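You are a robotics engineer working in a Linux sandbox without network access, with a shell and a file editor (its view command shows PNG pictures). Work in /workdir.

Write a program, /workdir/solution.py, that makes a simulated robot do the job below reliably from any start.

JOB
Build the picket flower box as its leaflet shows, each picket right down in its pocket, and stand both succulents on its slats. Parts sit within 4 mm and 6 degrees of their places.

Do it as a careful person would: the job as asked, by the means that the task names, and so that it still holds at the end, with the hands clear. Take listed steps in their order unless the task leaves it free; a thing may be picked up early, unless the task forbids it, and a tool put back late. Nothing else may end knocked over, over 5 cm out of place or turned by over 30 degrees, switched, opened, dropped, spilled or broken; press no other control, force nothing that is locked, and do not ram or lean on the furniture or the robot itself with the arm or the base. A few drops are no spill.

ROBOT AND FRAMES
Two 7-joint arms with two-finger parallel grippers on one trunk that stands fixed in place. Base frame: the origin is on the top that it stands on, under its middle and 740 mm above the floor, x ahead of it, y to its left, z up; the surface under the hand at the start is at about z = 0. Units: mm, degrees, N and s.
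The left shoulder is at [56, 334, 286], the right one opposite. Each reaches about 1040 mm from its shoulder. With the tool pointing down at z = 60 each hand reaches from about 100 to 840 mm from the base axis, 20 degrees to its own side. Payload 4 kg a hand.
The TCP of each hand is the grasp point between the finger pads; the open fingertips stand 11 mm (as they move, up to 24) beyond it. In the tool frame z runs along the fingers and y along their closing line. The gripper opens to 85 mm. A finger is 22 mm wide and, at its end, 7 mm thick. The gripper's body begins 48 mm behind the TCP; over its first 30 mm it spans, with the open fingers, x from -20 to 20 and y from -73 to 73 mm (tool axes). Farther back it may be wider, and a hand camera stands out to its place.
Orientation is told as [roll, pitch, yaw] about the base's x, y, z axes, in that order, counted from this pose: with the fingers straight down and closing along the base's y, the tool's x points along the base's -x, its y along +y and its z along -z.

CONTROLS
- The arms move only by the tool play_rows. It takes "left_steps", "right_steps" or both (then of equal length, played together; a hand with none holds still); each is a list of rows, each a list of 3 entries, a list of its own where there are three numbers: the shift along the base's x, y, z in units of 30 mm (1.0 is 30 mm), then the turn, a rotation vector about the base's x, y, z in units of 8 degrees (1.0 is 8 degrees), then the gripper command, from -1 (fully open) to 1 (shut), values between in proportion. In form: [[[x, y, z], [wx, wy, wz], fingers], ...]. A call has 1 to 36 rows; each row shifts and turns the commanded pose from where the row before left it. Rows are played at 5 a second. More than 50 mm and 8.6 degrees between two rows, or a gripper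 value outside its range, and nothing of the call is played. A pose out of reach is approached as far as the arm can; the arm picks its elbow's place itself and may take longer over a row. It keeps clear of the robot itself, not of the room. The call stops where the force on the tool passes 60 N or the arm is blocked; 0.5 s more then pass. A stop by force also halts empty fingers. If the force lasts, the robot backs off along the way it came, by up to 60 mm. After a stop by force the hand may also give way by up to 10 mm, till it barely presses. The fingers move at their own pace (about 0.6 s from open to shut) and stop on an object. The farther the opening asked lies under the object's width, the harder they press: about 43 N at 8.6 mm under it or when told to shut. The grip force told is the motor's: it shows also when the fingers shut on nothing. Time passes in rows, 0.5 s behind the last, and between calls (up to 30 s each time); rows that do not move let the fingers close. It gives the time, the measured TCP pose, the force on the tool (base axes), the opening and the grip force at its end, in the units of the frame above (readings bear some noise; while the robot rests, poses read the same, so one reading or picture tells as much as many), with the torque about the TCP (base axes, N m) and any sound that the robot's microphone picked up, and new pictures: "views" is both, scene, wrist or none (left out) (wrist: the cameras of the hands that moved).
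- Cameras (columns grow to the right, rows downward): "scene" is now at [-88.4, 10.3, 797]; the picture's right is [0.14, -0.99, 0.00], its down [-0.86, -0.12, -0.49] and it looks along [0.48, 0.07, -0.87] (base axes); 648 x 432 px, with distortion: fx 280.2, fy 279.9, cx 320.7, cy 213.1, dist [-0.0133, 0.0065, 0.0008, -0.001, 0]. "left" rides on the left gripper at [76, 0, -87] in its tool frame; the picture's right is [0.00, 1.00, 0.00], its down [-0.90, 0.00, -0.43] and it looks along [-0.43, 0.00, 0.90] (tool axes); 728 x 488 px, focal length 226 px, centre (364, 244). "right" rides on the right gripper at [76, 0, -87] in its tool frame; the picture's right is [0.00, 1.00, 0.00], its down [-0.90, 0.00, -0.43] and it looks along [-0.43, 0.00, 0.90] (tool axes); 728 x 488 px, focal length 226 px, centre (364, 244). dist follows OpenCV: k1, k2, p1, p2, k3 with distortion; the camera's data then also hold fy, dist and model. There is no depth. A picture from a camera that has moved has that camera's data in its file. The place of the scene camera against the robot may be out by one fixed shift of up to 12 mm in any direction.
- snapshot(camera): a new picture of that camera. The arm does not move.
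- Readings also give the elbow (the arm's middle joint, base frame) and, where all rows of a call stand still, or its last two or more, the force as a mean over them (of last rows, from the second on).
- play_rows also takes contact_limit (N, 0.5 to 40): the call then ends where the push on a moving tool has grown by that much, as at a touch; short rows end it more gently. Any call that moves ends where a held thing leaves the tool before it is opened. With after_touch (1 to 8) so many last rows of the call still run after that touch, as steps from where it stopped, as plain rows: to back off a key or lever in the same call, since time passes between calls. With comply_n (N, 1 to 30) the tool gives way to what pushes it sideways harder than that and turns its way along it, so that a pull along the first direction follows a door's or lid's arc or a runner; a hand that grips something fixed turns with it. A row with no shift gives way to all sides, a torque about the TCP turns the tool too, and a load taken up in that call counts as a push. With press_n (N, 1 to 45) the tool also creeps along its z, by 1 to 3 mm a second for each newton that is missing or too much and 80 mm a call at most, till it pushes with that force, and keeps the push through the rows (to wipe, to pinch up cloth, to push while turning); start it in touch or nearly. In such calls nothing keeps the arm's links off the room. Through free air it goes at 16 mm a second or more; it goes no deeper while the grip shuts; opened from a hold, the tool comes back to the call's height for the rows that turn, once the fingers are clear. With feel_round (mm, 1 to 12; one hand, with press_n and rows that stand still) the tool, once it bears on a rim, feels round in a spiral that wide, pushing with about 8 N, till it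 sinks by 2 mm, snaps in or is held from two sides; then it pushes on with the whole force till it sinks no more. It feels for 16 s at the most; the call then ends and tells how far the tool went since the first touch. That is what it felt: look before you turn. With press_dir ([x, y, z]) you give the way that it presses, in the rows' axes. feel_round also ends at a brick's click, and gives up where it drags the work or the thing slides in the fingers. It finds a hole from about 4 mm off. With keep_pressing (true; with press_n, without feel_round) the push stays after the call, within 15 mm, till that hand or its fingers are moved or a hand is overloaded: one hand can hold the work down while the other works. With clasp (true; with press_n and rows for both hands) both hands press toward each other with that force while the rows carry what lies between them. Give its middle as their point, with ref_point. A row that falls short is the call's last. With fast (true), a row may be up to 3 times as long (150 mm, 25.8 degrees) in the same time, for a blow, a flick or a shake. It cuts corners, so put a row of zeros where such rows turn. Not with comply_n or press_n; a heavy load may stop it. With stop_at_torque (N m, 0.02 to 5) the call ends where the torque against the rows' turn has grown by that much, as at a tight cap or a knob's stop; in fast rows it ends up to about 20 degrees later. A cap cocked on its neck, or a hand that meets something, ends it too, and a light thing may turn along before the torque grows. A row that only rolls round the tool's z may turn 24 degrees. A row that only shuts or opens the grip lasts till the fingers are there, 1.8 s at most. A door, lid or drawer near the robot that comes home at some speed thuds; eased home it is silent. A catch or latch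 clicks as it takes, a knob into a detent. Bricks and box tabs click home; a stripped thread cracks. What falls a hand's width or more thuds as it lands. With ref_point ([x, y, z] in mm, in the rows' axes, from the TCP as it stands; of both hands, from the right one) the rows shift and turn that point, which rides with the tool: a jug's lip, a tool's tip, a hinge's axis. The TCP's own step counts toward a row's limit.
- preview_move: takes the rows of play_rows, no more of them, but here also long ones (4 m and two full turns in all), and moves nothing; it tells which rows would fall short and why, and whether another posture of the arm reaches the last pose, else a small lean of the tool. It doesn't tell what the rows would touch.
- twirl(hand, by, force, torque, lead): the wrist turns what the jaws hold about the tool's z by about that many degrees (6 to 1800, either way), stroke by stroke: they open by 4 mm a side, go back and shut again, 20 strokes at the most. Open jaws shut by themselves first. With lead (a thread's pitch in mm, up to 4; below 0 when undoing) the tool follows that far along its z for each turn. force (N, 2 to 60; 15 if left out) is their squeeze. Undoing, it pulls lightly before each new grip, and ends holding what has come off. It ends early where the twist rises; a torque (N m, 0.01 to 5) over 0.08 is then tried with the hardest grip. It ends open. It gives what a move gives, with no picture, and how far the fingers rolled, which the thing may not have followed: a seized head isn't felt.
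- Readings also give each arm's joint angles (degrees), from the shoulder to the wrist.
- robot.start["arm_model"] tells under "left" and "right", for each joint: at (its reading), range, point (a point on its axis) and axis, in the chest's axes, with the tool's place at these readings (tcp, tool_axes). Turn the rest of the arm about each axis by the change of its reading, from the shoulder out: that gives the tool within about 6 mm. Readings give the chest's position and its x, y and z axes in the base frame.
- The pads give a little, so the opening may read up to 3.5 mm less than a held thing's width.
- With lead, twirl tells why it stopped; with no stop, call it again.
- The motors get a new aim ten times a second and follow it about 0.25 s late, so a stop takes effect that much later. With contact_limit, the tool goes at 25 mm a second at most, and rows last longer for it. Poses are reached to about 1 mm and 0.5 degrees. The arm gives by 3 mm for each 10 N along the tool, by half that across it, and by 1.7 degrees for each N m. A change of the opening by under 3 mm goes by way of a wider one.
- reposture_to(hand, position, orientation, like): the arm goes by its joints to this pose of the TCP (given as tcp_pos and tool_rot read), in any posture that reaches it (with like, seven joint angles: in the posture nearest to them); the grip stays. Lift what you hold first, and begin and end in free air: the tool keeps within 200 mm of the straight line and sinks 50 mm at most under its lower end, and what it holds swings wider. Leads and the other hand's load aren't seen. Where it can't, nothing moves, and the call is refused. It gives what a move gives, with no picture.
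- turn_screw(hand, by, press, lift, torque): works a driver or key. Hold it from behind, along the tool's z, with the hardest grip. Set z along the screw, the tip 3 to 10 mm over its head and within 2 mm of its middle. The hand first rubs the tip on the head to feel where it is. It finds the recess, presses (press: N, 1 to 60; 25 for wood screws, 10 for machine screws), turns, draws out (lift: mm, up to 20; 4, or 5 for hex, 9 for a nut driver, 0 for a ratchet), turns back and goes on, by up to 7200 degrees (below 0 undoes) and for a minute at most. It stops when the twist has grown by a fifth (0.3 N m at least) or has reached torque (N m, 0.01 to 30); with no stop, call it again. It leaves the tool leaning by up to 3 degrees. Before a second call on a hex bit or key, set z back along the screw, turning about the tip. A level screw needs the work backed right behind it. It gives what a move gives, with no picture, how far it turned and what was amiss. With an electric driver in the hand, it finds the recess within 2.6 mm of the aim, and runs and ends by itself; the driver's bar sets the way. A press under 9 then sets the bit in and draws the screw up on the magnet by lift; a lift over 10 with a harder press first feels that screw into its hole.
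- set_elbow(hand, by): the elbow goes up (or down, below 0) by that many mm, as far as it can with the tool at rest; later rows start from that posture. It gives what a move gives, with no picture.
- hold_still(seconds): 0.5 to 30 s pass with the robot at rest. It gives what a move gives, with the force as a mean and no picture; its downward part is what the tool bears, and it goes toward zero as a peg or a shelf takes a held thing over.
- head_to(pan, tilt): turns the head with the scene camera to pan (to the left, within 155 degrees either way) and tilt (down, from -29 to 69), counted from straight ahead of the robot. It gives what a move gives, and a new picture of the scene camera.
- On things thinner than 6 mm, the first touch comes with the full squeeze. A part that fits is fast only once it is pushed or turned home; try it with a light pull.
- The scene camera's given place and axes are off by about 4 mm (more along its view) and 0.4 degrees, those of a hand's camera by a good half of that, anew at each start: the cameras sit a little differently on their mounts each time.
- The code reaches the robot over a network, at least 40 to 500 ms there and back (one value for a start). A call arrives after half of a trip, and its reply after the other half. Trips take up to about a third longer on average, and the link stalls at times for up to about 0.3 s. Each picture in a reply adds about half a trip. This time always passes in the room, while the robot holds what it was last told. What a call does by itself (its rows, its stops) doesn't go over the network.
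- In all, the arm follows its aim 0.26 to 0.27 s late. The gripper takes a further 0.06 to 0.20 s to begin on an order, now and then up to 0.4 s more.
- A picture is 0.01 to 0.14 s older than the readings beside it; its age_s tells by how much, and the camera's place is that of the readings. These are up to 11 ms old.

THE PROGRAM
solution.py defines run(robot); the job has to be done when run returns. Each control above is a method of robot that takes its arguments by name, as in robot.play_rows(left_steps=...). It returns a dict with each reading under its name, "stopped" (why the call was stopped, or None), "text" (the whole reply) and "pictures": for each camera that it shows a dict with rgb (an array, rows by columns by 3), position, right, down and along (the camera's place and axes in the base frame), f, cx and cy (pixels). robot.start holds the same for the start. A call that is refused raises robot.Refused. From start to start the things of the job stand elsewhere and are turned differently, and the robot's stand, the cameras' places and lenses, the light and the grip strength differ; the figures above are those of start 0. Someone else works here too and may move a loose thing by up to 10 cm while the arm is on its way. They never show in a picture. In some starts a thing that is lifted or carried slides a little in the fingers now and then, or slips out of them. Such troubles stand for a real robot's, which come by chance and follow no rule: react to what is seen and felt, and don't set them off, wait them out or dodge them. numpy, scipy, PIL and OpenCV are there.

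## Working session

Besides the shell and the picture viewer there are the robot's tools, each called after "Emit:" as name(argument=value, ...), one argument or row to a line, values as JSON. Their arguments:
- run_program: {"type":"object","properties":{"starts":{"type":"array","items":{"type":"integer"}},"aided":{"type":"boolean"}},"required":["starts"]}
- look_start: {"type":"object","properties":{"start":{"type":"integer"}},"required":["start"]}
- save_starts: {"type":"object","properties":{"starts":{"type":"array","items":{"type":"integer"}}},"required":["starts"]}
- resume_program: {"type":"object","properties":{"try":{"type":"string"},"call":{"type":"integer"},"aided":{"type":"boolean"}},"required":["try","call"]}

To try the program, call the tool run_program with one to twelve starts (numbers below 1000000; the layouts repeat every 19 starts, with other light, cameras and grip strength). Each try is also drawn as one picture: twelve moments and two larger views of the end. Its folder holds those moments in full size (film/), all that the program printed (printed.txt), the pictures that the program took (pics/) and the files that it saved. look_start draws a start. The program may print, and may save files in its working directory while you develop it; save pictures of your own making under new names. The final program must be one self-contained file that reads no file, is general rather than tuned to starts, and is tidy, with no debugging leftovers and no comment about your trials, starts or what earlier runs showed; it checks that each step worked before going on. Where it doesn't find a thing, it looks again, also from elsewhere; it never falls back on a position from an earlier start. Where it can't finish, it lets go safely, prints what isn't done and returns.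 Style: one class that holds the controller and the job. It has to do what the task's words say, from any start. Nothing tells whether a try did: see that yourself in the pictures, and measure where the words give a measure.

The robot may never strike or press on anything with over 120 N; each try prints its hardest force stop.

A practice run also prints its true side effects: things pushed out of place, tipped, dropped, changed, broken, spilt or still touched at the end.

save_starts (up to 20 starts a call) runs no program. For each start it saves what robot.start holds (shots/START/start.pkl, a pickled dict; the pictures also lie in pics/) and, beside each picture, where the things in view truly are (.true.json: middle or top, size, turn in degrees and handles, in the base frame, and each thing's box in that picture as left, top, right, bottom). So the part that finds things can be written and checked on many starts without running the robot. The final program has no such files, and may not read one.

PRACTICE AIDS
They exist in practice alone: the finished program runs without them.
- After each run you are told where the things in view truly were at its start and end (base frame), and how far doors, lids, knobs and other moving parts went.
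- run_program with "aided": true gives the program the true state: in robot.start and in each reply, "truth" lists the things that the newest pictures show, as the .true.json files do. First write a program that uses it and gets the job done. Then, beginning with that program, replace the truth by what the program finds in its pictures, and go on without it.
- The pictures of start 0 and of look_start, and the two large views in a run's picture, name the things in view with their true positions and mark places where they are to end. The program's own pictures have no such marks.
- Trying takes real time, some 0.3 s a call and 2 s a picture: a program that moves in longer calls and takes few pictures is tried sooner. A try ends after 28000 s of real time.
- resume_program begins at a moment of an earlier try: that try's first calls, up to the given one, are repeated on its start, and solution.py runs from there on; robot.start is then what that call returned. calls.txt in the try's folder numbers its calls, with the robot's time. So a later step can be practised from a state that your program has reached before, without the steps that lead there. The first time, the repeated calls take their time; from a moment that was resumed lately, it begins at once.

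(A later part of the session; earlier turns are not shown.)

```bash
cd /workdir; sed -n 1,380p src/d_job.py
```

```text
# ---------------------------------------------------------------- the controller and the job

# Likely errors of a pose (x, y, z, then the turns about them), by the way in which the part rests.
LEVEL, ROUND = (4, 4, 0, 0, 0, 4), (4, 4, 0, 0, 0, 0)
SLOTTED, TUMBLED = (1.5, 1.5, 0, 1.5, 1.5, 0.7), (4, 4, 4, 4, 4, 4)
# Where a part is tried, one after the other, when it meets a rim: along it, across it, and turned.
TRIALS = ((0, 0, 0), (0, 0, 0), (1.2, 0, 0), (-1.2, 0, 0), (0, 1.2, 0), (0, -1.2, 0), (2.4, 0, 0), (-2.4, 0, 0),
          (0, 0, 0.9), (0, 0, -0.9), (1.2, 1.2, 0), (-1.2, -1.2, 0), (1.2, -1.2, 0), (-1.2, 1.2, 0))
NAMES = {"green": "green picket", "pine": "pine picket", "white": "white picket", "slat": "slat", "pot": "succulent"}


class FlowerBox:
    """Drives the robot and does the job. Poses are kept in the coordinates of the box's frame.

    A step that fails raises RuntimeError; the job then lets go, looks again and tries anew.
    """

    def __init__(self, robot):
        self.robot = robot
        self.state = robot.start
        self.site = {}  # the frame's pose in the base frame, as each camera and its arm measure it
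        self.mount = {camera: np.eye(4) for camera in (*SIDE, "scene")}
        self.wood = {}  # the frame's colour in each camera
        self.opening = dict.fromkeys(SIDE, FULL_OPENING)
        self.fixed = BENCH + MODELS["frame"]["bodies"] + SURROUNDINGS
        self.seats = leaflet_seats()
        self.parts = []
        self.hand = None  # the hand that is out of its parking place
        self.held = None  # the part in that hand
        self.in_hand = np.eye(4)

    # ------------------------------------------------------------ what is where

    def tool(self, hand):
        pose = shift(*self.state[hand + "_tcp_pos"])
        pose[:3, :3] = Rotation.from_euler("xyz", self.state[hand + "_tool_rot"], degrees=True).as_matrix()
        return inv(self.site[hand]) @ pose @ DOWN

    def gap(self, hand):
        return self.state[hand + "_finger_gap"]

    def room(self, hand, tool):
        return joint_room(hand, self.site[hand] @ tool)

    def arm(self, hand):
        """Solids of an arm as it stands: its four links, then the gripper."""
        site, tool = self.site[hand], self.tool(hand)
        ends = moved(inv(site), arm_line(hand, site @ tool, self.state[hand + "_elbow"]))
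        return [tube(a, b) for a, b in zip(ends, ends[1:])] + posed(gripper(round(self.gap(hand))), tool)

    def solids(self, but=None):
        """Everything on the table, except for the given part and the one in the hand."""
        return self.fixed + [body for part in self.parts if part is not but and part is not self.held
                             and not part["lost"] for body in solids_of(part["kind"], part["pose"])]

    def obstacles(self, hand, but=None):
        """What a hand must keep off, and the same in stacked form for its arm; the other hand is parked."""
        other = OTHER[hand]
        site, parked = self.site[other], self.parking(other)
        ends = moved(inv(site), arm_line(other, site @ parked, posture(other, site @ parked)[1]))
        foot = moved(inv(self.site[hand]), [SHOULDER[hand] * (1, 1, 0), SHOULDER[hand]])
        bodies = self.solids(but) + [tube(a, b) for a, b in zip(ends, ends[1:])] + posed(gripper(85), parked)
        return bodies + [tube(*foot)], stacked(bodies)

    def clearance(self, hand, tool, opening, obstacles, limit=8.0):
        """Least distance of a gripper from the obstacles; negative too where its arm comes near them."""
        site = self.site[hand]
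        ends = moved(inv(site), arm_line(hand, site @ tool, posture(hand, site @ tool)[1]))
        line = np.vstack([along(a, b, 35.0) for a, b in zip(ends[1:], ends[2:])] + [ends[2:]])
        if distances(line, obstacles[1]).min() < LINK_RADIUS + 20:
            return -1.0
        return gap_between(gripper_stack(round(opening)), tool, obstacles[0], limit)

    def parking(self, hand):
        pose = self.site[hand] @ shift(y=440 * SIDE[hand])
        return inv(self.site[hand]) @ shift(340, pose[1, 3], 340) @ spin("z", 180) @ DOWN

    # ------------------------------------------------------------ moving

    def follow(self, hand, poses, **options):
        """Moves a hand through poses and lets it settle. Tells whether it ended at a touch."""
        finger = 1 - 2 * self.opening[hand] / FULL_OPENING
        path = [self.site[hand] @ pose for pose in (self.tool(hand), *poses)]
        rows = [[((b[:3, 3] - a[:3, 3]) / 30).tolist(), (turn_between(a, b) / 8).tolist(), finger]
                for a, b in zip(path, path[1:] + path[-1:] * 2)]
        rows.append(rows[-1])
        for first in range(0, len(rows), 36):
            self.state = self.robot.play_rows(**{hand + "_steps": rows[first:first + 36]}, **options)
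            stopped = self.state["stopped"]
            if self.held and self.gap(hand) < self.held["width"] - 6:
                self.held.update(pose=self.tool(hand) @ self.in_hand, lost=True)
                self.held = None
                raise RuntimeError("the part slipped out of the fingers")
            if stopped and "contact_limit" in options:
                return True
            if stopped:
                raise RuntimeError("the arm was stopped: " + str(stopped))
        if np.linalg.norm((self.site[hand] @ self.tool(hand) - path[-1])[:3, 3]) > 12:
            raise RuntimeError("the arm fell short of its aim")
        return False

    def glide(self, hand, target, step=20.0, **options):
        return self.follow(hand, paced(straight(self.tool(hand), target), step), **options)

    def lift(self, hand, height, step=20.0, **options):
        return self.glide(hand, shift(z=height) @ self.tool(hand), step, **options)

    def aim(self, hand, target, point=(0, 0, 0), tolerance=0.35):
        """Goes to a pose and corrects until a point of the tool frame stands true."""
        for _ in range(5):
            tool = self.tool(hand)
            error = moved(target, point) - moved(tool, point)
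            askew = np.abs(turn_between(tool, target)).max() > 0.55
            if not askew and np.abs(error[:2]).max() < tolerance and abs(error[2]) < max(tolerance, 1):
                return
            gain = 0.6 if np.linalg.norm(error) < 1.5 else 1.0
            self.glide(hand, target if askew else shift(*gain * error) @ tool, 10.0)

    def set_fingers(self, hand, opening):
        self.opening[hand] = opening
        self.follow(hand, [self.tool(hand)])

    def route(self, hand, target, opening):
        """The lowest free way to a pose: straight up, across by an even turn of the joints, straight down."""
        site, start, obstacles = self.site[hand], self.tool(hand), self.obstacles(hand)
        shape = gripper_stack(round(max(opening, self.gap(hand))))["points"]
        if self.held:
            load = MODELS[self.held["kind"]]["stack"]
            shape = np.vstack([shape, moved(self.in_hand, load["points"])])

        def is_free(tool):
            return self.clearance(hand, tool, max(opening, self.gap(hand)), obstacles, 15.0) > 14 and not (
                self.held and gap_between(load, tool @ self.in_hand, obstacles[0], 21.0) < 20)

        for height in range(100, 341, 20):
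            high = [shift(z=max(0.0, height - moved(pose, shape)[:, 2].min())) @ pose for pose in (start, target)]
            if min(self.room(hand, pose) for pose in high) < -4:
                continue
            first, last = (posture(hand, site @ pose)[0] for pose in high)
            across = paced(lambda share: inv(site) @ tool_at(hand, first + share * (last - first)), 30.0)
            if all(is_free(tool) for tool in across[::-1] + high[:1]):
                return paced(straight(start, high[0]), 25.0), across + paced(straight(high[1], target), 25.0)
        raise RuntimeError("no free way for the " + hand + " hand")

    def travel(self, hand, target, opening=None):
        """Takes a hand to a pose, after the other one has made way."""
        if self.hand not in (None, hand):
            self.park()
        self.hand = hand
        rise, rest = self.route(hand, target, self.gap(hand) if opening is None else opening)
        self.follow(hand, rise)
        if abs(self.state[hand + "_joint angles"][2]) > 50 and self.tool(hand)[2, 3] > 250 and not self.held:
            self.reposture(hand, self.tool(hand))
        if opening is not None:
            self.opening[hand] = opening
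        self.follow(hand, rest)

    def park(self):
        if self.hand:
            self.travel(self.hand, self.parking(self.hand), FULL_OPENING)
            if abs(self.state[self.hand + "_joint angles"][2]) > 30:
                self.reposture(self.hand, self.parking(self.hand))
            self.hand = None

    def reposture(self, hand, target):
        """Goes to a pose in free air by the joints, so that the elbow ends up high."""
        pose = self.site[hand] @ target
        angles = Rotation.from_matrix((pose @ DOWN)[:3, :3]).as_euler("xyz", degrees=True)
        self.state = self.robot.reposture_to(hand=hand, position=pose[:3, 3].tolist(), orientation=angles.tolist(),
                                             like=posture(hand, pose)[0].tolist())

    # ------------------------------------------------------------ seeing

    def look(self, camera):
        screens = [body for hand in SIDE if hand in self.site for body in self.arm(hand)[:None if hand != camera else 1]]
        if camera in SIDE:
            screens += posed(gripper(round(self.gap(camera)))[:-3], self.tool(camera))
        view = make_view(self.robot.snapshot(camera=camera)["pictures"][camera], screens)
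        view["pose"] = inv(self.site[camera]) @ view["given"] @ self.mount[camera]
        view["wood"] = self.wood.get(camera)
        return view

    def look_down(self, point, height=290.0, hand=None, yaws=range(0, 360, 30)):
        """A picture from a hand's camera held right over a point."""
        options = []
        for candidate in [hand] if hand else SIDE:
            for yaw in yaws:
                tool = shift(point[0], point[1], height) @ spin("z", yaw) @ DOWN @ shift(x=-60)
                if self.room(candidate, tool) > 0:
                    options.append((np.linalg.norm(moved(self.site[candidate], tool[:3, 3]) - SHOULDER[candidate]) / 10
                                    - min(self.room(candidate, tool), 40) - 10 * (candidate == self.hand), candidate, tool))
        for _, candidate, tool in sorted(options, key=lambda option: option[0]):
            if self.clearance(candidate, tool, FULL_OPENING, self.obstacles(candidate), 20.0) >= 20:
                self.travel(candidate, tool, FULL_OPENING)
                return [self.look(candidate)]
        return []

    def find_bench(self):
        """Finds the board and the frame with the head's camera, and the leaflet behind them."""
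        seeds = grid_poses([np.eye(4)], np.arange(150, 500, 10), np.arange(-320, 321, 10), np.arange(-32, 33, 4))
        for pan, tilt in ((0, 60), (20, 55), (-20, 55), (0, 45)):
            self.state = self.robot.head_to(pan=pan, tilt=tilt)
            view = make_view(self.robot.snapshot(camera="scene")["pictures"]["scene"])
            for pose, _ in search(MODELS["board"], seeds, [view], [], (5, 5, 0, 0, 0, 2))[:4]:
                pose, support, seen = fit(MODELS["frame"], pose, [view], [], (8, 8, 8, 0, 0, 2), reaches=(3, 2, 1.5, 1.5))
                wood = np.median(skin_colours(view, MODELS["frame"], pose, []), axis=0)
                board = np.median(skin_colours(view, MODELS["board"], pose, []), axis=0)
                if support > 0.7 and seen > 0.5 and (wood - board) @ (1, -1, 0) > 0.08:
                    self.site = {"scene": pose, **dict.fromkeys(SIDE, shift(z=-pose[2, 3]) @ pose)}
                    self.wood["scene"] = wood
                    return
        raise RuntimeError("the frame was not found")

    def find_leaflet(self):
        """Adds the leaflet, which stands behind the board, and the head's post to what must not be touched."""
        seeds = grid_poses([np.eye(4)], np.arange(310, 350, 5), np.arange(-300, 301, 5), np.arange(-6, 7, 2))
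        pose = search(MODELS["leaflet"], seeds, [self.look("scene")], [], (2, 3, 0, 0, 0, 1))[0][0]
        post = posed([turned([(50, 0), (50, 900)], spacing=30.0)], inv(self.site["scene"]))
        self.fixed = self.fixed + solids_of("leaflet", shift(BOARD_X[1] + 108, pose[1, 3])) + post

    def calibrate(self, hand):
        """Measures the frame and the mount of a hand's camera, from two views a quarter turn apart."""
        frame = MODELS["frame"]
        for start in ((0, 0), (-40, 40), (40, -40)):
            views = self.look_down(start, 270.0, hand)
            seeds = grid_poses([np.eye(4)], np.arange(-50, 51, 5), np.arange(-50, 51, 5), np.arange(-6, 7, 2))
            pose = search({**frame, "colour": None}, seeds, views, [], (2, 2, 0, 0, 0, 1))[0][0]
            pose, support, _ = fit(frame, pose, views, [], (5, 5, 0, 0, 0, 2), camera_spread=(2, 2, 4, 0.3, 0.3, 0.3))
            if support < 0.7:
                continue
            self.site[hand] = self.site[hand] @ pose
            self.mount[hand] = inv(views[0]["given"]) @ self.site[hand] @ inv(pose) @ views[0]["pose"]
            views[0]["pose"] = inv(pose) @ views[0]["pose"]
            for x, y, yaw in ((-15, 0, 180), (0, -10 * SIDE[hand], -90 * SIDE[hand])):
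                self.travel(hand, shift(x, y, 190) @ spin("z", yaw) @ DOWN)
                views.append(self.look(hand))
            pose, support, _ = fit(frame, np.eye(4), views, [], (5, 5, 0, 0, 0, 2), camera_spread=(2, 2, 3, 0.3, 0.3, 0.3))
            if support < 0.7:
                continue
            self.mount[hand] = inv(views[0]["given"]) @ self.site[hand] @ views[0]["pose"]
            self.site[hand] = self.site[hand] @ pose
            self.wood[hand] = np.median(np.vstack([skin_colours(view, frame, pose, []) for view in views]), axis=0)
            for view in views:
                view.update(pose=inv(pose) @ view["pose"], wood=self.wood[hand])
            return views
        raise RuntimeError("the " + hand + " camera did not find the frame")

    def track_frame(self, hand, view):
        """Corrects a hand's idea of where the frame is, from a close view."""
        parts = [body for part in self.parts for body in solids_of(part["kind"], part["pose"])]
        pose, support, seen = fit(MODELS["frame"], np.eye(4), [view], parts, (0.5, 0.5, 0, 0, 0, 0.2), reaches=(2.5, 1.5, 1.5))
        if support > 0.7 and seen > 0.15:
            self.site[hand] = self.site[hand] @ pose

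    def track_load(self, hand, view):
        """Corrects the pose of the held part in the fingers, where it may have slid."""
        kind, tool = self.held["kind"], self.tool(hand)
        pose = tool @ self.in_hand
        if self.held["width"] == PICKET_THICKNESS:
            if abs(self.in_hand[2, 2]) > 0.75:
                seen = picket_ends(kind, pose, view, tool)
                pose = seen if np.linalg.norm((seen - pose)[:3, 3]) > 2.5 else straight(pose, seen)(0.5)
            pose = fit(MODELS[kind], pose, [view], [], (0, 0.3, 0, 0, 0, 0), tool, (2, 1.5))[0]
        else:
            fits = [fit(MODELS[kind], shift(z=-slide) @ pose, [view], [], (1.5, 0.3, 1.5, 0, 2, 0.2), tool)
                    for slide in (0, 4, 8, 12)]
            best, support, _ = max(fits, key=lambda f: f[1] - 0.01 * np.linalg.norm((f[0] - pose)[:3, 3]))
            pose = best if support > 0.5 else pose
        self.in_hand, self.held["pose"] = inv(tool) @ pose, pose

    def judge(self, kind, pose, spread, views, others):
        """Fits a part to the views. Gives its pose and a mark that is above 0 where the fit convinces."""
        thing = MODELS[kind]
        pose, support, seen = fit(thing, pose, views, others, spread, reaches=(4, 3, 2, 1.5))
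        tints = np.concatenate([likeness(view, skin_colours(view, thing, pose, others), thing["colour"]) for view in views])
        tint = tints.mean() if len(tints) else 0.0
        return pose, min(support - 0.55, 0.6 * (tint - 0.5), seen - 0.15) + 0.01 * support

    def spot(self, kind, views, families, but=None, wanted=1):
        """Searches the views for parts of a kind; families holds pairs of seed poses and their spread."""
        thing, others, hits, found = MODELS[kind], self.solids(but), [], []
        whole = stacked(others)
        tints = [cv2.dilate(likeness(view, log_colours(view), thing["colour"]), np.ones((21, 21) if kind == "pot" else (5, 5)))
                 for view in views]
        for seeds, spread in families:
            middles, likely = middle_of(kind, seeds), np.zeros(len(seeds), bool)
            for view, tint in zip(views, tints):
                pixels, depth = project(view, middles)
                u, v = np.where(np.isfinite(depth)[:, None], pixels, 0).astype(int).T
                likely |= (tint[v, u] > 0.5) & np.isfinite(depth)
            if not likely.any():
                continue
            leaders = [(pose, merit) for pose, merit in search(thing, seeds[likely], views, others, np.multiply(spread, 1.2))
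                       if merit > 0 and distances([middle_of(kind, pose)], whole)[0] > 0]
            for pose, merit in leaders[:6 * wanted]:
                pose, mark = self.judge(kind, pose, spread, views, others)
                if mark > 0 and gap_between(thing["stack"], pose, others) > -4:
                    hits.append((merit + mark - 0.15 * (spread == TUMBLED), pose, spread))
        for _, pose, spread in sorted(hits, key=lambda hit: -hit[0]):
            if all(gap_between(thing["stack"], pose, solids_of(kind, f["pose"])) > -2 for f in found):
                found.append({"kind": kind, "pose": pose, "spread": spread, "lost": False, "seat": None})
        return found[:wanted]

    def resting_places(self, kind, centre, radius):
        """Seed poses of a part that stands in a slot or pocket, or rests on the table, near a point."""
        xs, ys = (np.arange(max(c - radius, low + 20), min(c + radius, high - 20), 8.0)
                  for c, (low, high) in zip(centre, (TABLE_X, TABLE_Y)))
        families = []
        for attitude in resting(kind):
            upright_pot = kind == "pot" and lean(attitude) < 1
            seeds = grid_poses([attitude], xs, ys, [0] if upright_pot else range(0, 180 if kind == "slat" else 360, 12))
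            seeds[on_board(middle_of(kind, seeds)), 2, 3] += BOARD_TOP
            families.append((seeds, ROUND if upright_pot else LEVEL))
        if kind in PICKET_LENGTH:
            slots = rack_seats(kind) + [place for place in self.seats if place["kind"] in PICKET_LENGTH]
            families.append((np.array([slot["pose"] for slot in slots]), SLOTTED))
        return families

    @staticmethod
    def tumbled_places(kind, centre, radius):
        """Seed poses of a part that lies anyhow on other things, near a point."""
        chance = np.random.default_rng(2)
        count = 150000
        seeds = np.tile(np.eye(4), (count, 1, 1))
        seeds[:, :3, :3] = Rotation.random(count, random_state=2).as_matrix()
        seeds[:, :2, 3] = centre[:2] + chance.uniform(-radius, radius, (count, 2)) - middle_of(kind, seeds)[:, :2]
        corners = np.vstack([body["corners"] for body in MODELS[kind]["bodies"]])[::4 if kind == "pot" else 1]
        seeds[:, 2, 3] = chance.uniform(0, 90, count) - (seeds[:, 2, :3] @ corners.T).min(1)
        return [(seeds, TUMBLED)]

    def survey(self):
        """Calibrates both hands and takes stock of all the parts."""
        views = []
        for hand in ("right", "left"):
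            views += self.calibrate(hand)[:1]
            views += self.look_down((40, 320 * SIDE[hand]), hand=hand)
        self.park()
        views.append(self.look("scene"))
        for kind in KINDS:
            families = [(np.array([slot["pose"] for slot in rack_seats(kind)]), SLOTTED)] if kind in PICKET_LENGTH \
                else self.resting_places(kind, (0, 0), 700)
            self.parts += self.spot(kind, views, families, wanted=sum(place["kind"] == kind for place in self.seats))

    def hunt(self, part):
        """Looks for a lost part from several sides, first where it was last, then all over the table."""
        kind, centre, views = part["kind"], middle_of(part["kind"], part["pose"]), []
        lookouts = [(centre[:2] + offset, 200) for offset in ((0, 0), (-70, 90), (70, -90), (-70, -90), (70, 90))]
        lookouts += [(np.array((x, y)), 260) for y in (-480, -240, 0, 240, 480) for x in (-150, 100)]
        for point, radius in lookouts:
            views = views[-2:] + self.look_down(point)
            if len(views) < 2:
                continue
            near = centre if radius == 200 else point
            found = self.spot(kind, views, self.resting_places(kind, near[:2], radius)
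                              + self.tumbled_places(kind, near, 0.7 * radius), part)
            if found:
                part.update(found[0])
                return
        self.parts.remove(part)
        raise RuntimeError("a " + NAMES[kind] + " was not found")

    def confirm(self, part, views):
        """Measures a part anew. Tells whether it is still about where it was; else it is searched for."""
        kind, before = part["kind"], part["pose"]
        pose, mark = self.judge(kind, before, part["spread"], views, self.solids(part))
        found = [] if part["spread"] in (SLOTTED, TUMBLED) and mark > 0 else \
            self.spot(kind, views, self.resting_places(kind, middle_of(kind, before)[:2], 130), part)
        if found:
            part.update(found[0], seat=part["seat"])
        elif mark > 0:
            part["pose"] = pose
        else:
            part["lost"] = True
        return not part["lost"] and self.is_at(part, before, 6.0, 8.0)

    @staticmethod
    def is_at(part, pose, distance, angle):
        kind = part["kind"]
        askew = np.degrees(np.arccos(np.clip(part["pose"][:3, 2] @ pose[:3, 2], -1, 1))) if kind == "pot" else \
```

```bash
cd /workdir; sed -n 380,730p src/d_job.py; cat dev/tail.py dev/build.sh
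```

```text
        askew = np.degrees(np.arccos(np.clip(part["pose"][:3, 2] @ pose[:3, 2], -1, 1))) if kind == "pot" else \
            min(np.linalg.norm(turn_between(part["pose"], pose @ twin)) for twin in SYMMETRIES[kind])
        return np.linalg.norm(middle_of(kind, part["pose"]) - middle_of(kind, pose)) < distance and askew < angle

    # ------------------------------------------------------------ planning

    @staticmethod
    def way_out(tool):
        """The direction nearest to straight up in which the fingers slide off what lies between them."""
        way = UP - tool[:3, 1] * tool[2, 1]
        return way / np.linalg.norm(way)

    def stances(self, hand, kind, pose, grip):
        """Tool poses within the arm's reach that hold a part at a pose by a grip, the easiest first."""
        out = []
        for twin in SYMMETRIES[kind]:
            tool = pose @ twin @ grip["pose"]
            if tool[2, 2] > -0.1 or abs(tool[2, 1]) > 0.6:
                continue
            room = self.room(hand, tool)
            if room > 0 and min(self.room(hand, shift(z=z) @ tool) for z in (70, 150)) > -2:
                span = np.linalg.norm(moved(self.site[hand], tool[:3, 3]) - SHOULDER[hand])
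                out.append((0.8 * lean(tool) + 100 * abs(tool[2, 1]) + 1.5 * max(0, 15 - room) + 0.04 * span, tool))
        return sorted(out, key=lambda stance: stance[0])

    def free_stance(self, hand, stances, width, obstacles):
        """The best of the stances that open fingers can enter and leave: its cost, tool pose and opening."""
        best = None
        for cost, tool in stances:
            if best and cost > best[0]:
                break
            for play, penalty in ((18, 0), (9, 12)):
                least = 6.0
                for out, opening in ((0, width), *((out, width + play) for out in (0, 12, 25, 40, 60, 85, 110, 140))):
                    at = shift(*out * self.way_out(tool)) @ tool
                    least = min(least, self.clearance(hand, at, opening, obstacles, 6.0))
                    if least < 1.0:
                        break
                total = cost + penalty + 5 * (6 - least)
                if least >= 1.0 and (not best or total < best[0]):
                    best = (total, tool, width + play)
        return best

    def transfer(self, part, start, place, memo):
        """The best way for one hand to take a part from a pose to a seat, or None."""
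        kind, options, best = part["kind"], [], None

        def recall(work, hand, index, pose):
            key = (work, hand, index, pose.tobytes())
            if key not in memo:
                grip = GRIPS[kind][index]
                if hand not in memo:
                    memo[hand] = self.obstacles(hand, part)
                memo[key] = self.stances(hand, kind, pose, grip) if work == "reach" else \
                    self.free_stance(hand, recall("reach", hand, index, pose), grip["width"], memo[hand])
            return memo[key]

        for hand, (index, grip) in itertools.product(SIDE, enumerate(GRIPS[kind])):
            take = recall("reach", hand, index, start)
            leave = take and recall("reach", hand, index, place["pose"])
            if leave:
                extra = grip["cost"] + 4 * (hand != self.hand)
                options.append((extra + take[0][0] + leave[0][0], extra, hand, index))
        for least, extra, hand, index in sorted(options):
            if best and least > best["cost"]:
                break
            take = recall("free", hand, index, start)
            leave = take and recall("free", hand, index, place["pose"])
            if leave and (not best or extra + take[0] + leave[0] < best["cost"]):
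                grip = inv(start) @ take[1]
                best = {"cost": extra + take[0] + leave[0], "part": part, "hand": hand, "grip": grip,
                        "width": GRIPS[kind][index]["width"], "opening": take[2], "release": leave[2],
                        "place": place, "target": leave[1] @ inv(grip)}
        return best

    def free_spots(self, part, attitude, yaws, count):
        """Seats for a part on the board or the table, well clear of all else, the nearest to it first."""
        kind, standing = part["kind"], [body for body in self.solids(part) if body["high"][2] > BOARD_TOP]
        poses = grid_poses([attitude], np.arange(-170, 171, 48), np.arange(-560, 561, 40), yaws)
        poses = poses[np.argsort(np.linalg.norm(middle_of(kind, poses)[:, :2] - middle_of(kind, part["pose"])[:2]
                                                - (120, 0), axis=1), kind="stable")]
        spots, stack = [], MODELS[kind]["stack"]
        for pose in poses:
            points = moved(pose, stack["points"][::10])
            if on_board(points, -10).all():
                pose = shift(z=BOARD_TOP) @ pose
            elif on_board(points, 25).any():
                continue
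            apart = all(np.linalg.norm((pose - spot["pose"])[:3, 3]) > 60 or np.abs(pose - spot["pose"])[:3, :3].max() > 0.1
                        for spot in spots)
            if apart and gap_between(stack, pose, standing, 36.0) > 35:
                spots.append(seat(kind, pose))
            if len(spots) == count:
                break
        return spots

    def stages(self, part):
        """Seats where a part can be put down the right way up, to be taken again by another grip."""
        kind = part["kind"]
        if kind not in PICKET_LENGTH:
            return self.free_spots(part, resting(kind)[0], [0] if kind == "pot" else [0, 90], 10)
        return [slot for slot in rack_seats(kind) if gap_between(MODELS[kind]["stack"], shift(z=1) @ slot["pose"],
                                                                 self.solids(part)) > -1]

    def detour(self, part, place):
        """The first of several moves that take a part to its seat by way of other places, or None."""
        memo, stages = {}, self.stages(part)

        def via_stage(start):
            moves = [self.transfer(part, start, stage, memo) for stage in stages]
            for move in sorted(filter(None, moves), key=lambda move: move["cost"]):
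                if self.transfer(part, move["place"]["pose"], place, memo):
                    return move
            return None

        move = via_stage(part["pose"])
        if move or part["kind"] == "slat":
            return move
        spots = self.free_spots(part, resting(part["kind"])[1], range(0, 360, 45), 32)
        moves = sorted(filter(None, (self.transfer(part, part["pose"], spot, memo) for spot in spots)),
                       key=lambda move: move["cost"])
        return next((move for move in moves if via_stage(move["place"]["pose"])), None)

    # ------------------------------------------------------------ handling

    def over(self, part, tool, opening):
        """The pose on the way out from a grip at which the fingers have just left the part."""
        way = self.way_out(tool)
        top = moved(part["pose"], MODELS[part["kind"]]["stack"]["points"])[:, 2].max()
        tips = moved(tool, gripper_stack(round(opening))["points"])[:, 2].min()
        return shift(*way * min(130.0, (top + 18 - tips) / way[2])) @ tool

    def pick(self, move):
        """Takes a part after a last look at it. Tells whether it did; the part may have been moved."""
        part, hand, opening = move["part"], move["hand"], move["opening"]
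        planned = part["pose"] @ move["grip"]
        self.travel(hand, self.over(part, planned, opening), opening)
        if not self.confirm(part, [self.look(hand)]):
            return False
        tool = min((part["pose"] @ twin @ move["grip"] for twin in SYMMETRIES[part["kind"]]),
                   key=lambda tool: np.linalg.norm(turn_between(tool, planned)))
        if self.clearance(hand, tool, opening, self.obstacles(hand, part)) < 0.3:
            return False
        self.aim(hand, self.over(part, tool, opening), tolerance=1.5)
        if self.glide(hand, tool, 4.0, contact_limit=6):
            part["lost"] = True
            raise RuntimeError("the fingers met something on the way down")
        self.aim(hand, tool, tolerance=0.6)
        self.set_fingers(hand, 0.0)
        if not -4.5 < self.gap(hand) - move["width"] < 2.5:
            part["lost"] = True
            self.set_fingers(hand, opening)
            raise RuntimeError("the fingers did not close on the part")
        error = inv(tool) @ self.tool(hand)
        self.in_hand = inv(shift(error[0, 3], 0, error[2, 3]) @ spin("y", turn_between(np.eye(4), error)[1])) \
            @ inv(tool) @ part["pose"]
        part.update(width=move["width"], seat=None)
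        self.held = part
        if self.lift(hand, 48 if part["spread"] == SLOTTED else 15, 5.0, contact_limit=20):
            self.release(hand, opening)
            raise RuntimeError("the part is stuck")
        return True

    def sink(self, hand, target, height, step, limit):
        """Lowers the held part to a height over its target, or to a touch; gives the height it came to."""
        def above():
            return (self.tool(hand) @ self.in_hand - target)[2, 3]
        self.lift(hand, height - above(), step, contact_limit=limit)
        return above()

    def put(self, hand, place, target):
        """Brings the held part down into a seat, by sight and by touch. Tells whether it is right down."""
        depth, away, flat = place["depth"], place["away"], self.held["kind"] == "slat"
        hover = shift(*1.5 * away + (depth + 24) * UP) @ target
        self.travel(hand, hover @ inv(self.in_hand))
        for attempt, (x, y, yaw) in enumerate(TRIALS if depth else TRIALS[:2]):
            self.aim(hand, hover @ inv(self.in_hand), self.in_hand[:3, 3], 1.5)
            view = self.look(hand)
            self.track_load(hand, view)
            self.track_frame(hand, view)
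            trial = shift(*-away * (0.7 if attempt else 0.2)) @ target @ shift(x, y) @ spin("z", yaw)
            tool, point = trial @ inv(self.in_hand), self.in_hand[:3, 3]
            if self.room(hand, tool) < -4 or self.clearance(hand, tool, self.gap(hand), self.obstacles(hand)) < 0:
                return False
            if away.any():
                self.aim(hand, hover @ inv(self.in_hand), point, 0.8)
                if self.sink(hand, target, depth + 5, 3.0, 4) > depth + 8:
                    continue
            self.aim(hand, shift(z=depth + (4 if depth else 10)) @ tool, point, 0.35 if depth else 0.7)
            if depth:
                height = self.sink(hand, target, depth - 6, 1.2, 2.5 if flat else 5)
                if height > depth - 3.5:
                    continue
                if height > 10:
                    self.sink(hand, target, 5, 5.0, 12)
            height = self.sink(hand, target, -9, 1.2, 4)
            if -8 < height < (2.5 if flat else 5):
                return True
        return False

    def release(self, hand, opening):
        """Lets go of the held part and draws the fingers off it."""
        part, self.held = self.held, None
        part["pose"] = self.tool(hand) @ self.in_hand
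        self.set_fingers(hand, opening)
        self.glide(hand, self.over(part, self.tool(hand), opening), 10.0)

    def carry_out(self, move):
        """Picks, puts down, lets go and checks by sight where the part has come to rest."""
        part, hand, place = move["part"], move["hand"], move["place"]
        if not self.pick(move):
            return
        if not self.put(hand, place, move["target"]):
            raise RuntimeError("the part did not go into its place")
        self.release(hand, move["release"])
        part.update(pose=move["target"], spread=SLOTTED if place["depth"] else ROUND if lean(move["target"]) < 1
                    and part["kind"] == "pot" else LEVEL)
        self.lift(hand, 30)
        if any(place is final for final in self.seats):
            self.inspect(part, place, [self.look(hand)])
        else:
            self.confirm(part, [self.look(hand)])

    def inspect(self, part, place, views):
        """Counts a part as placed only if the views show it in its seat."""
        kind = part["kind"]
        spread = (4, 4, 0, 0, 0, 0) if kind == "pot" else (1.5, 1.5, 1.5, 1.5, 1.5, 1)
        part["pose"], mark = self.judge(kind, part["pose"], spread, views, self.solids(part))
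        part["lost"] = mark <= 0
        part["seat"] = place if mark > 0 and self.is_at(part, place["pose"], 3.2, 2.0 if kind == "slat" else 4.0) else None

    def drag(self, part, place):
        """Slides a part that the fingers can't get round into the open, by a fingertip on its top."""
        kind, pose = part["kind"], part["pose"]
        stack, others = MODELS[kind]["stack"], [body for body in self.solids(part) if body["high"][2] > pose[2, 3] + 2]
        middle = middle_of(kind, pose)
        top = 300 * (1 - first_hit(middle + 300 * UP, [-300 * UP], solids_of(kind, pose))[0]) + middle[2]
        now = gap_between(stack, pose, others, 40.0)
        ways = [length * spin("z", angle)[:3, 0] for length in (25, 45) for angle in range(0, 360, 30)]
        ways = [way for way in ways if min(gap_between(stack, shift(*share * way) @ pose, others, 40.0)
                                           for share in (0.3, 0.6, 1)) >= min(now, 5.0) - 1]
        for way in sorted(ways, key=lambda way: 0.1 * np.linalg.norm(way) - gap_between(stack, shift(*way) @ pose, others, 30.0)):
            options = []
            for hand, yaw, tilt in itertools.product(SIDE, range(0, 360, 30), (0, -15, 15, -30, 30)):
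                tool = shift(middle[0], middle[1], top) @ spin("z", yaw) @ DOWN @ spin("y", tilt) @ shift(z=-fingertip(0))
                if min(self.room(hand, shift(*share * way + z * UP) @ tool) for share in (0, 1) for z in (0, 120)) > 0:
                    options.append((abs(tilt) + 0.02 * np.linalg.norm(moved(self.site[hand], middle) - SHOULDER[hand]), hand, tool))
            obstacles = {hand: self.obstacles(hand, part) for hand in SIDE}
            for _, hand, tool in sorted(options, key=lambda option: option[0]):
                if all(self.clearance(hand, shift(*share * way + z * UP) @ tool, 0, obstacles[hand]) > 3
                       for share in (0, 1) for z in (0, 30, 60, 100, 140)):
                    self.travel(hand, shift(z=30) @ tool, 0.0)
                    if self.lift(hand, -38, 2.0, contact_limit=4):
                        self.glide(hand, shift(*way) @ shift(z=-1) @ self.tool(hand), 3.0, contact_limit=20)
                    self.lift(hand, 60)
                    self.confirm(part, self.look_down(middle + way, 200.0) or [self.look(hand)])
                    return
        raise RuntimeError("the " + NAMES[kind] + " can't be reached")

    def recover(self):
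        """After a failed step: puts down what the hand holds, opens it and raises it."""
        hand, part = self.hand, self.held
        if part:
            self.lift(hand, 50, 5.0, contact_limit=15)
            obstacles = self.obstacles(hand)
            for place in self.stages(part) + self.free_spots(part, resting(part["kind"])[1], range(0, 360, 45), 24):
                for twin in SYMMETRIES[part["kind"]]:
                    tool = place["pose"] @ twin @ inv(self.in_hand)
                    stance = self.room(hand, tool) > 5 and tool[2, 2] < -0.3 \
                        and self.free_stance(hand, [(0, tool)], part["width"], obstacles)
                    if stance and self.put(hand, place, place["pose"] @ twin):
                        self.release(hand, stance[2])
                        part["lost"] = True
                        return
            raise RuntimeError("no place to put the part down")
        if hand:
            self.set_fingers(hand, max(self.opening[hand], min(FULL_OPENING, self.gap(hand) + 10)))
            self.lift(hand, 40, 5.0, contact_limit=15)

    # ------------------------------------------------------------ the job

    def is_filled(self, place):
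        return any(part["seat"] is place for part in self.parts)

    def advance(self, place):
        """Makes one move towards filling a seat."""
        kind = place["kind"]
        for part in [part for part in self.parts if part["lost"]]:
            self.hunt(part)
            for other in self.seats:
                if other["kind"] == part["kind"] and self.is_at(part, other["pose"], 3.0, 2.0):
                    part["seat"] = other
        if self.is_filled(place):
            return
        loose = [part for part in self.parts if part["kind"] == kind and not part["seat"]]
        if not loose:
            self.parts.append({"kind": kind, "pose": shift(y=300 if kind == "slat" else -300), "lost": True, "seat": None})
            return
        astray = [part for part in loose if part["spread"] == TUMBLED or np.abs(part["pose"][:2, 3]).max() < 130]
        moves = [self.transfer(part, part["pose"], place, {}) for part in astray or loose]
        move = min(filter(None, moves), default=None,
                   key=lambda move: move["cost"] + 0.05 * np.linalg.norm((move["part"]["pose"] - place["pose"])[:3, 3]))
        move = move or next(filter(None, (self.detour(part, place) for part in astray or loose)), None)
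        if move:
            self.carry_out(move)
        else:
            self.drag((astray or loose)[0], place)

    def fill(self, place):
        for _ in range(12):
            if self.is_filled(place):
                return
            try:
                if self.held:
                    self.recover()
                self.advance(place)
            except (RuntimeError, self.robot.Refused):
                with contextlib.suppress(RuntimeError, self.robot.Refused):
                    self.recover()

    def prepare(self):
        """Finds the bench and brings both arms to their parking places, elbows up."""
        self.find_bench()
        for hand in SIDE:
            base = self.site[hand] @ self.tool(hand)
            self.glide(hand, shift(min(0, 440 - base[0, 3]), 0, max(0, 370 - base[2, 3])) @ self.tool(hand))
            self.reposture(hand, self.parking(hand))
        self.find_leaflet()

    def run(self):
        try:
            self.prepare()
            self.survey()
            for place in self.seats:
                self.fill(place)
            self.park()
        except (RuntimeError, self.robot.Refused) as trouble:
            print("Stopped early:", trouble)
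        for place in self.seats:
            if not self.is_filled(place):
                print("Not done: the %s at x %.0f, y %.0f of the frame" % (NAMES[place["kind"]], *place["pose"][:2, 3]))


def run(robot):
    FlowerBox(robot).run()


# ================================================================ DEV ONLY
import pickle, time, traceback, copy
np.set_printoptions(suppress=True, precision=1, linewidth=220)
LOG, TRACE, SHORT = [], [], []
def _six(p): return np.r_[p[:3,3],Rotation.from_matrix(p[:3,:3]).as_rotvec(degrees=True)].round(1)
def _fmt(x):
    if isinstance(x,np.ndarray): return str(_six(x)) if x.shape==(4,4) else str(x) if x.size<10 else 'arr'
    if isinstance(x,dict):
        if 'image' in x: return 'view%d'%x.get('n',-1)
        if 'grip' in x: return 'move(%s %s cost %.0f grip %s open %.0f/%.0f to %s)'%(x['hand'],_fmt(x['part']),x['cost'],_fmt(inv(x['grip'])),x['opening'],x['release'],_fmt(x['target']))
        if 'lost' in x: return '<%s %s %s%s%s>'%(x['kind'],_fmt(x['pose']),{LEVEL:'L',ROUND:'R',SLOTTED:'S',TUMBLED:'T'}.get(x.get('spread')),' LOST'*bool(x['lost']),' seated'*bool(x['seat']))
        if 'depth' in x: return 'seat(%s %s)'%(x['kind'],x['pose'][:3,3])
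        return '{..}'
    if isinstance(x,(list,tuple)): return '['+', '.join(map(_fmt,x))+']' if len(x)<7 else '[%d]'%len(x)
    if isinstance(x,float): return '%.2f'%x
    return str(x)
class Proxy:
    def __init__(s,r): s.r=r; s.Refused=r.Refused; s.start=r.start; s.n=0; s.truth=None
    def __getattr__(s,name):
        f=getattr(s.r,name)
        def g(**k):
            s.n+=1
            st=f(**k)
            if 'text' in st and name!='snapshot':
                extra=[l for l in st['text'].split('\n') if not l.startswith(('left_','right_','clock','chest','head','left joints','right joints','scene','truth'))]
                extra=[l[:150] for l in extra if l.strip()]
                if extra: TRACE.append('        !! %d %s %s'%(s.n,name,extra))
                if st['stopped'] and 'contact_limit' not in k: SHORT.append('%d STOP %s'%(s.n,str(st['stopped'])[:90]))
            if name=='snapshot': s.truth=st.get('truth'); s.pic=st['pictures'][k['camera']]
            return st
        return g
DEPTH=[0]
def _trace(name,after=None):
    f=getattr(FlowerBox,name)
    def g(s,*a,**k):
        TRACE.append('  '*DEPTH[0]+'%d %s(%s)'%(s.robot.n,name,', '.join(map(_fmt,a))));at=len(TRACE)-1;DEPTH[0]+=1;t=time.process_time()
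        try: r=f(s,*a,**k)
        except Exception as e:
            TRACE[at]+=' RAISED %s'%e
            if not getattr(e,'told',0): e.told=1; SHORT.append('%d %s RAISED %s'%(s.robot.n,name,str(e)[:140]))
            raise
        finally: DEPTH[0]-=1
        t=time.process_time()-t
        TRACE[at]+=' -> %s %s%s'%(_fmt(r),after(s,a,r) if after else '',' cpu%.0f'%t if t>3 else '')
        if name in('hunt','drag','detour') or (name in('pick','put') and not r) or (name=='inspect' and not a[0]['seat']): SHORT.append(TRACE[at].strip()[:210])
        return r
    setattr(FlowerBox,name,g)
_look=FlowerBox.look
def look(s,cam):
    v=_look(s,cam);v['n']=len(LOG);p=dict(s.robot.pic);p['rgb']=cv2.imencode('.png',p['rgb'])[1]
    LOG.append(dict(cam=cam,call=s.robot.n,pic=p,truth=s.robot.truth,st={k:x for k,x in s.state.items() if k not in('pictures','truth')},
        job=copy.deepcopy({k:x for k,x in s.__dict__.items() if k not in('robot','state','fixed')}),extra=s.fixed[-2:]))
    return v
FlowerBox.look=look
_q=lambda s,a,r:'q'+str(np.round(s.state[a[0]+'_joint angles']).astype(int))
for _n,_a in dict(find_bench=None,calibrate=lambda s,a,r:_fmt([s.site[a[0]],s.mount[a[0]]]),survey=None,spot=None,judge=None,hunt=lambda s,a,r:_fmt(a[0]),
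    confirm=lambda s,a,r:_fmt(a[0]),inspect=lambda s,a,r:_fmt(a[0]),pick=lambda s,a,r:'gap %.1f'%s.gap(a[0]['hand']),put=None,release=None,drag=lambda s,a,r:_fmt(a[0]),detour=None,recover=None,fill=None,
    travel=_q,reposture=_q,track_load=lambda s,a,r:_fmt(s.in_hand),track_frame=lambda s,a,r:_fmt(s.site[a[0]]),
    sink=lambda s,a,r:'off %s F %s T %s'%((s.tool(a[0])@s.in_hand-a[1])[:2,3],s.state[a[0]+'_contact_force'],s.state[a[0]+'_torque'])).items(): _trace(_n,_a)
def run(robot):
    job=FlowerBox(Proxy(robot))
    try:
        SCRIPT(job)
    except Exception:
        SHORT.append(traceback.format_exc()[-900:])
    finally:
        with contextlib.suppress(Exception): job.look('scene')
        pickle.dump(LOG,open('log.pkl','wb')); open('trace.txt','w').write('\n'.join(TRACE))
        print('\n'.join(SHORT[:16])); print('calls',job.robot.n,'clock',job.state['clock'],'probes',sum('track_load' in t for t in TRACE))
def SCRIPT(job): job.run()
#!/bin/bash
cd /workdir; cat src/a_geometry.py src/b_models.py src/c_vision.py src/d_job.py > dev/final.py
cat dev/final.py "$@" > solution.py; python -c "import ast;ast.parse(open('solution.py').read())"; wc -l solution.py
```

```bash
cd /workdir; cat dev/lib.py dev/util.py; ls runs
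```

```text
import sys,os,time,json,pickle
sys.path[:0]=['/workdir/dev']
from util import load,loadlog,sheet
for f in ('a_geometry','b_models','c_vision'): exec(compile(open(f'/workdir/src/{f}.py').read(),f,'exec'))
np.set_printoptions(suppress=True,precision=2,linewidth=200)
def toolof(st,h): 
    T=np.eye(4);T[:3,:3]=Rotation.from_euler('xyz',st[h+'_tool_rot'],degrees=True).as_matrix();T=T@DOWN;T[:3,3]=st[h+'_tcp_pos'];return T
def viewof(l,corr=None):
    h=l['cam']
    v=make_view(l['pic'],[] if h=='scene' else posed(gripper(round(l['st'][h+'_finger_gap']))[:-3],toolof(l['st'],h)))
    if corr and h in corr: v['pose']=v['given']@corr[h]
    return v
def draw(v,items,s=2,others=()):
    im=cv2.resize((v['image']**1.3*255).astype(np.uint8),None,fx=s,fy=s,interpolation=cv2.INTER_CUBIC)
    for kind,pose in items:
        t=MODELS[kind]
        for u in project(v,moved(pose,t['edges'][visible_edges(v,t,pose,others),:3]))[0]:
            cv2.circle(im,(int(((u[0]+.5)*s-.5)*16),int(((u[1]+.5)*s-.5)*16)),10,(0,255,255),-1,cv2.LINE_AA,4)
    return im
def framexy(L):
    return np.mean([t['centre'] for t in L[0]['truth'] if 'green' in t['name']],0)[:2]-[161,0]
def calib(L,F):
    corr={};fr={}
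    for h in SIDE:
        vs=[viewof(l) for l in L if l['tag']=='calib' and l['cam']==h]
        p,su,se=fit(MODELS['frame'],shift(*F),vs,[],(5,5,0,0,0,2),camera_spread=(2,2,3,.3,.3,.3),reaches=(6,5,4,3,2,1.5,1.5))
        corr[h]=inv(vs[0]['given'])@vs[0]['pose'];fr[h]=(p,su,se)
    return corr,fr
def six(p): return np.r_[p[:3,3],Rotation.from_matrix(p[:3,:3]).as_rotvec(degrees=True)]
KIND={'tall green picket':'green','bare pine picket':'pine','short white picket':'white','pot slat':'slat','potted succulent':'pot'}
def truepose(t):
    k=KIND[t['name']];return shift(*t['centre'])@spin('z',t['yaw'])@shift(0,0,-t['size'][2]/2)
def trueparts(truth): return [(KIND[t['name']],truepose(t)) for t in truth if t['name'] in KIND]
def bodies_of(items): return [b for k,p in items for b in posed(MODELS[k]['bodies'],p)]
def startinfo(s):
    st=pickle.load(open(f'/workdir/shots/{s}/start.pkl','rb'));T=[]
    for c in('scene','left','right'):
        for t in json.load(open(f'/workdir/shots/{s}/pics/000_{c}.true.json'))['things']:
            if not any(t['centre']==x['centre'] for x in T): T.append(t)
    F=np.mean([t['centre'] for t in T if 'green' in t['name']],0)[:2]-[161,0]
    return st,T,F
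import numpy as np, cv2, pickle, json
def load(path):
    j=json.load(open(path[:-4]+'.json')); p={k:(np.array(v,float) if isinstance(v,list) else v) for k,v in j.items()}
    p['rgb']=cv2.cvtColor(cv2.imread(path),cv2.COLOR_BGR2RGB); return p
def proj(p,X):
    d=np.asarray(X,float)-p['position']; z=d@p['along']; x=d@p['right']/z; y=d@p['down']/z
    if 'dist' in p:
        k1,k2,p1,p2,k3=p['dist']; r=x*x+y*y; f=1+k1*r+k2*r*r+k3*r**3
        x,y=x*f+2*p1*x*y+p2*(r+2*x*x), y*f+p1*(r+2*y*y)+2*p2*x*y
    return np.stack([p['f']*x+p['cx'],p.get('fy',p['f'])*y+p['cy']],-1)
def ortho(p,z,x0,x1,y0,y1,s):
    # image: up=+x, left=+y
    xs=np.arange(x1,x0,-1/s); ys=np.arange(y1,y0,-1/s)
    X=np.stack(list(np.meshgrid(xs,ys,indexing='ij'))+[np.full((len(xs),len(ys)),z)],-1)
    uv=proj(p,X).astype(np.float32)
    return cv2.remap(p['rgb'][...,::-1].copy(),uv[...,0],uv[...,1],cv2.INTER_CUBIC)
def grid(im,x1,y1,s,step=10,cx=0,cy=0):
    im=im.copy();H,W=im.shape[:2]
    for r in range(-100,100):
        v=int(round((x1-cx-r*step)*s))
        if 0<=v<H:
            cv2.line(im,(0,v),(12,v),(0,255,255),1); cv2.putText(im,str(r*step),(14,v+4),0,0.35,(0,255,255),1)
        u=int(round((y1-cy-r*step)*s))
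        if 0<=u<W:
            cv2.line(im,(u,0),(u,12),(0,255,255),1); cv2.putText(im,str(r*step),(u-10,24),0,0.35,(0,255,255),1)
    return im
def loadlog(path):
    L=pickle.load(open(path,'rb'))
    for l in L:
        if 'pic' in l and l['pic']['rgb'].ndim<3: l['pic']['rgb']=cv2.imdecode(l['pic']['rgb'],1)
    return L
def sheet(ims,cols,path,s=1):
    ims=[cv2.resize(i,None,fx=s,fy=s,interpolation=cv2.INTER_CUBIC) for i in ims]
    H=max(i.shape[0] for i in ims);W=max(i.shape[1] for i in ims)
    ims=[np.pad(i,((0,H-i.shape[0]),(0,W-i.shape[1]),(0,0))) for i in ims]
    while len(ims)%cols: ims.append(ims[0]*0)
    cv2.imwrite(path,np.vstack([np.hstack(ims[i:i+cols]) for i in range(0,len(ims),cols)])[...,::-1])
002_start8
003_start18
004_start1
005_start0
005_start1
005_start3
005_start5
```

View /workdir/start0/pics/000_scene.png

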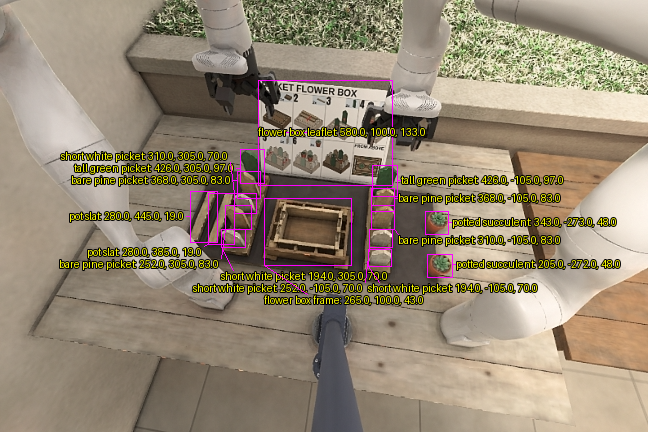

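```bash
cd /workdir; dev/build.sh dev/tail.py
```

```text
1517 solution.py
```

Emit:
run_program(
  starts=[0],
  aided=true,
)

```text
start 0: the program ran to its end; ended at 569 s after 280 calls; force stops 0; side effects: none; picture: runs/006_start0/film.png
truly, at the start (base frame, mm): pot slat middle [280.0, 445.0, 19.0], turned 0.0 degrees; potted succulent middle [205.0, -272.0, 48.0], turned 17.0 degrees; pot slat middle [280.0, 385.0, 19.0], turned 0.0 degrees; potted succulent middle [343.0, -273.0, 48.0], turned 2.0 degrees; tall green picket middle [426.0, 305.0, 97.0], turned -90.0 degrees; tall green picket middle [426.0, -105.0, 97.0], turned -90.0 degrees; bare pine picket middle [368.0, 305.0, 83.0], turned -90.0 degrees; bare pine picket middle [368.0, -105.0, 83.0], turned -90.0 degrees; bare pine picket middle [252.0, 305.0, 83.0], turned -90.0 degrees; bare pine picket middle [310.0, -105.0, 83.0], turned -90.0 degrees; short white picket middle [194.0, 305.0, 70.0], turned -90.0 degrees; short white picket middle [310.0, 305.0, 70.0], turned -90.0 degrees; short white picket middle [194.0, -105.0, 70.0], turned -90.0 degrees; short white picket middle [252.0, -105.0, 70.0], turned -90.0 degrees; flower box frame middle [265.0, 100.0, 43.0], turned -90.0 degrees; flower box leaflet middle [580.0, 100.0, 133.0], turned -90.0 degrees
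truly, at the end (base frame, mm): pot slat middle [280.0, 445.0, 19.0], turned 0.0 degrees; potted succulent middle [205.0, -272.0, 48.0], turned 17.0 degrees; pot slat middle [280.0, 385.0, 19.0], turned 0.0 degrees; potted succulent middle [343.0, -273.0, 48.0], turned 2.0 degrees; tall green picket middle [426.0, 305.0, 97.0], turned -90.0 degrees; tall green picket middle [426.0, -105.0, 97.0], turned -90.0 degrees; bare pine picket middle [368.0, 305.0, 83.0], turned -90.0 degrees; bare pine picket middle [368.0, -105.0, 83.0], turned -90.0 degrees; bare pine picket middle [252.0, 305.0, 83.0], turned -90.0 degrees; bare pine picket middle [333.0, 42.0, 93.0], turned 90.0 degrees; short white picket middle [194.0, 305.0, 70.0], turned -90.0 degrees; short white picket middle [310.0, 305.0, 70.0], turned -90.0 degrees; short white picket middle [194.0, -105.0, 70.0], turned -90.0 degrees; short white picket middle [252.0, -105.0, 70.0], turned -90.0 degrees
Stopped early: no free way for the right hand
Not done: the slat at x 23, y 0 of the frame
Not done: the slat at x -23, y 0 of the frame
Not done: the green picket at x 69, y 0 of the frame
Not done: the green picket at x -69, y 0 of the frame
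Not done: the pine picket at x -69, y -59 of the frame
Not done: the pine picket at x 69, y 59 of the frame
Not done: the pine picket at x -69, y 59 of the frame
Not done: the white picket at x -29, y 98 of the frame
Not done: the white picket at x 29, y 98 of the frame
Not done: the white picket at x -29, y -98 of the frame
Not done: the white picket at x 29, y -98 of the frame
Not done: the succulent at x 0, y 40 of the frame
Not done: the succulent at x 0, y -40 of the frame
37 detour(<slat [ 14.5 345.1  12.    0.    0.    0.1] L>, seat(slat [23.  0. 66.])) -> None
37 detour(<slat [ 14.6 345.1  12.    0.    0.    0.1] L>, seat(slat [23.  0. 66.])) -> None
37 drag RAISED the slat can't be reached
37 detour(<slat [ 14.5 345.1  12.    0.    0.    0.1] L>, seat(slat [23.  0. 66.])) -> None
37 detour(<slat [ 14.6 345.1  12.    0.    0.    0.1] L>, seat(slat [23.  0. 66.])) -> None
37 drag RAISED the slat can't be reached
37 detour(<slat [ 14.5 345.1  12.    0.    0.    0.1] L>, seat(slat [23.  0. 66.])) -> None
37 detour(<slat [ 14.6 345.1  12.    0.    0.    0.1] L>, seat(slat [23.  0. 66.])) -> None
37 drag RAISED the slat can't be reached
37 detour(<slat [ 14.5 345.1  12.    0.    0.    0.1] L>, seat(slat [23.  0. 66.])) -> None
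37 detour(<slat [ 14.6 345.1  12.    0.    0.    0.1] L>, seat(slat [23.  0. 66.])) -> None
37 drag RAISED the slat can't be reached
37 detour(<slat [ 14.5 345.1  12.    0.    0.    0.1] L>, seat(slat [23.  0. 66.])) -> None
37 detour(<slat [ 14.6 345.1  12.    0.    0.    0.1] L>, seat(slat [23.  0. 66.])) -> None
37 drag RAISED the slat can't be reached
37 detour(<slat [ 14.5 345.1  12.    0.    0.    0.1] L>, seat(slat [23.  0. 66.])) -> None
calls 280 clock 569.1 probes 1
```

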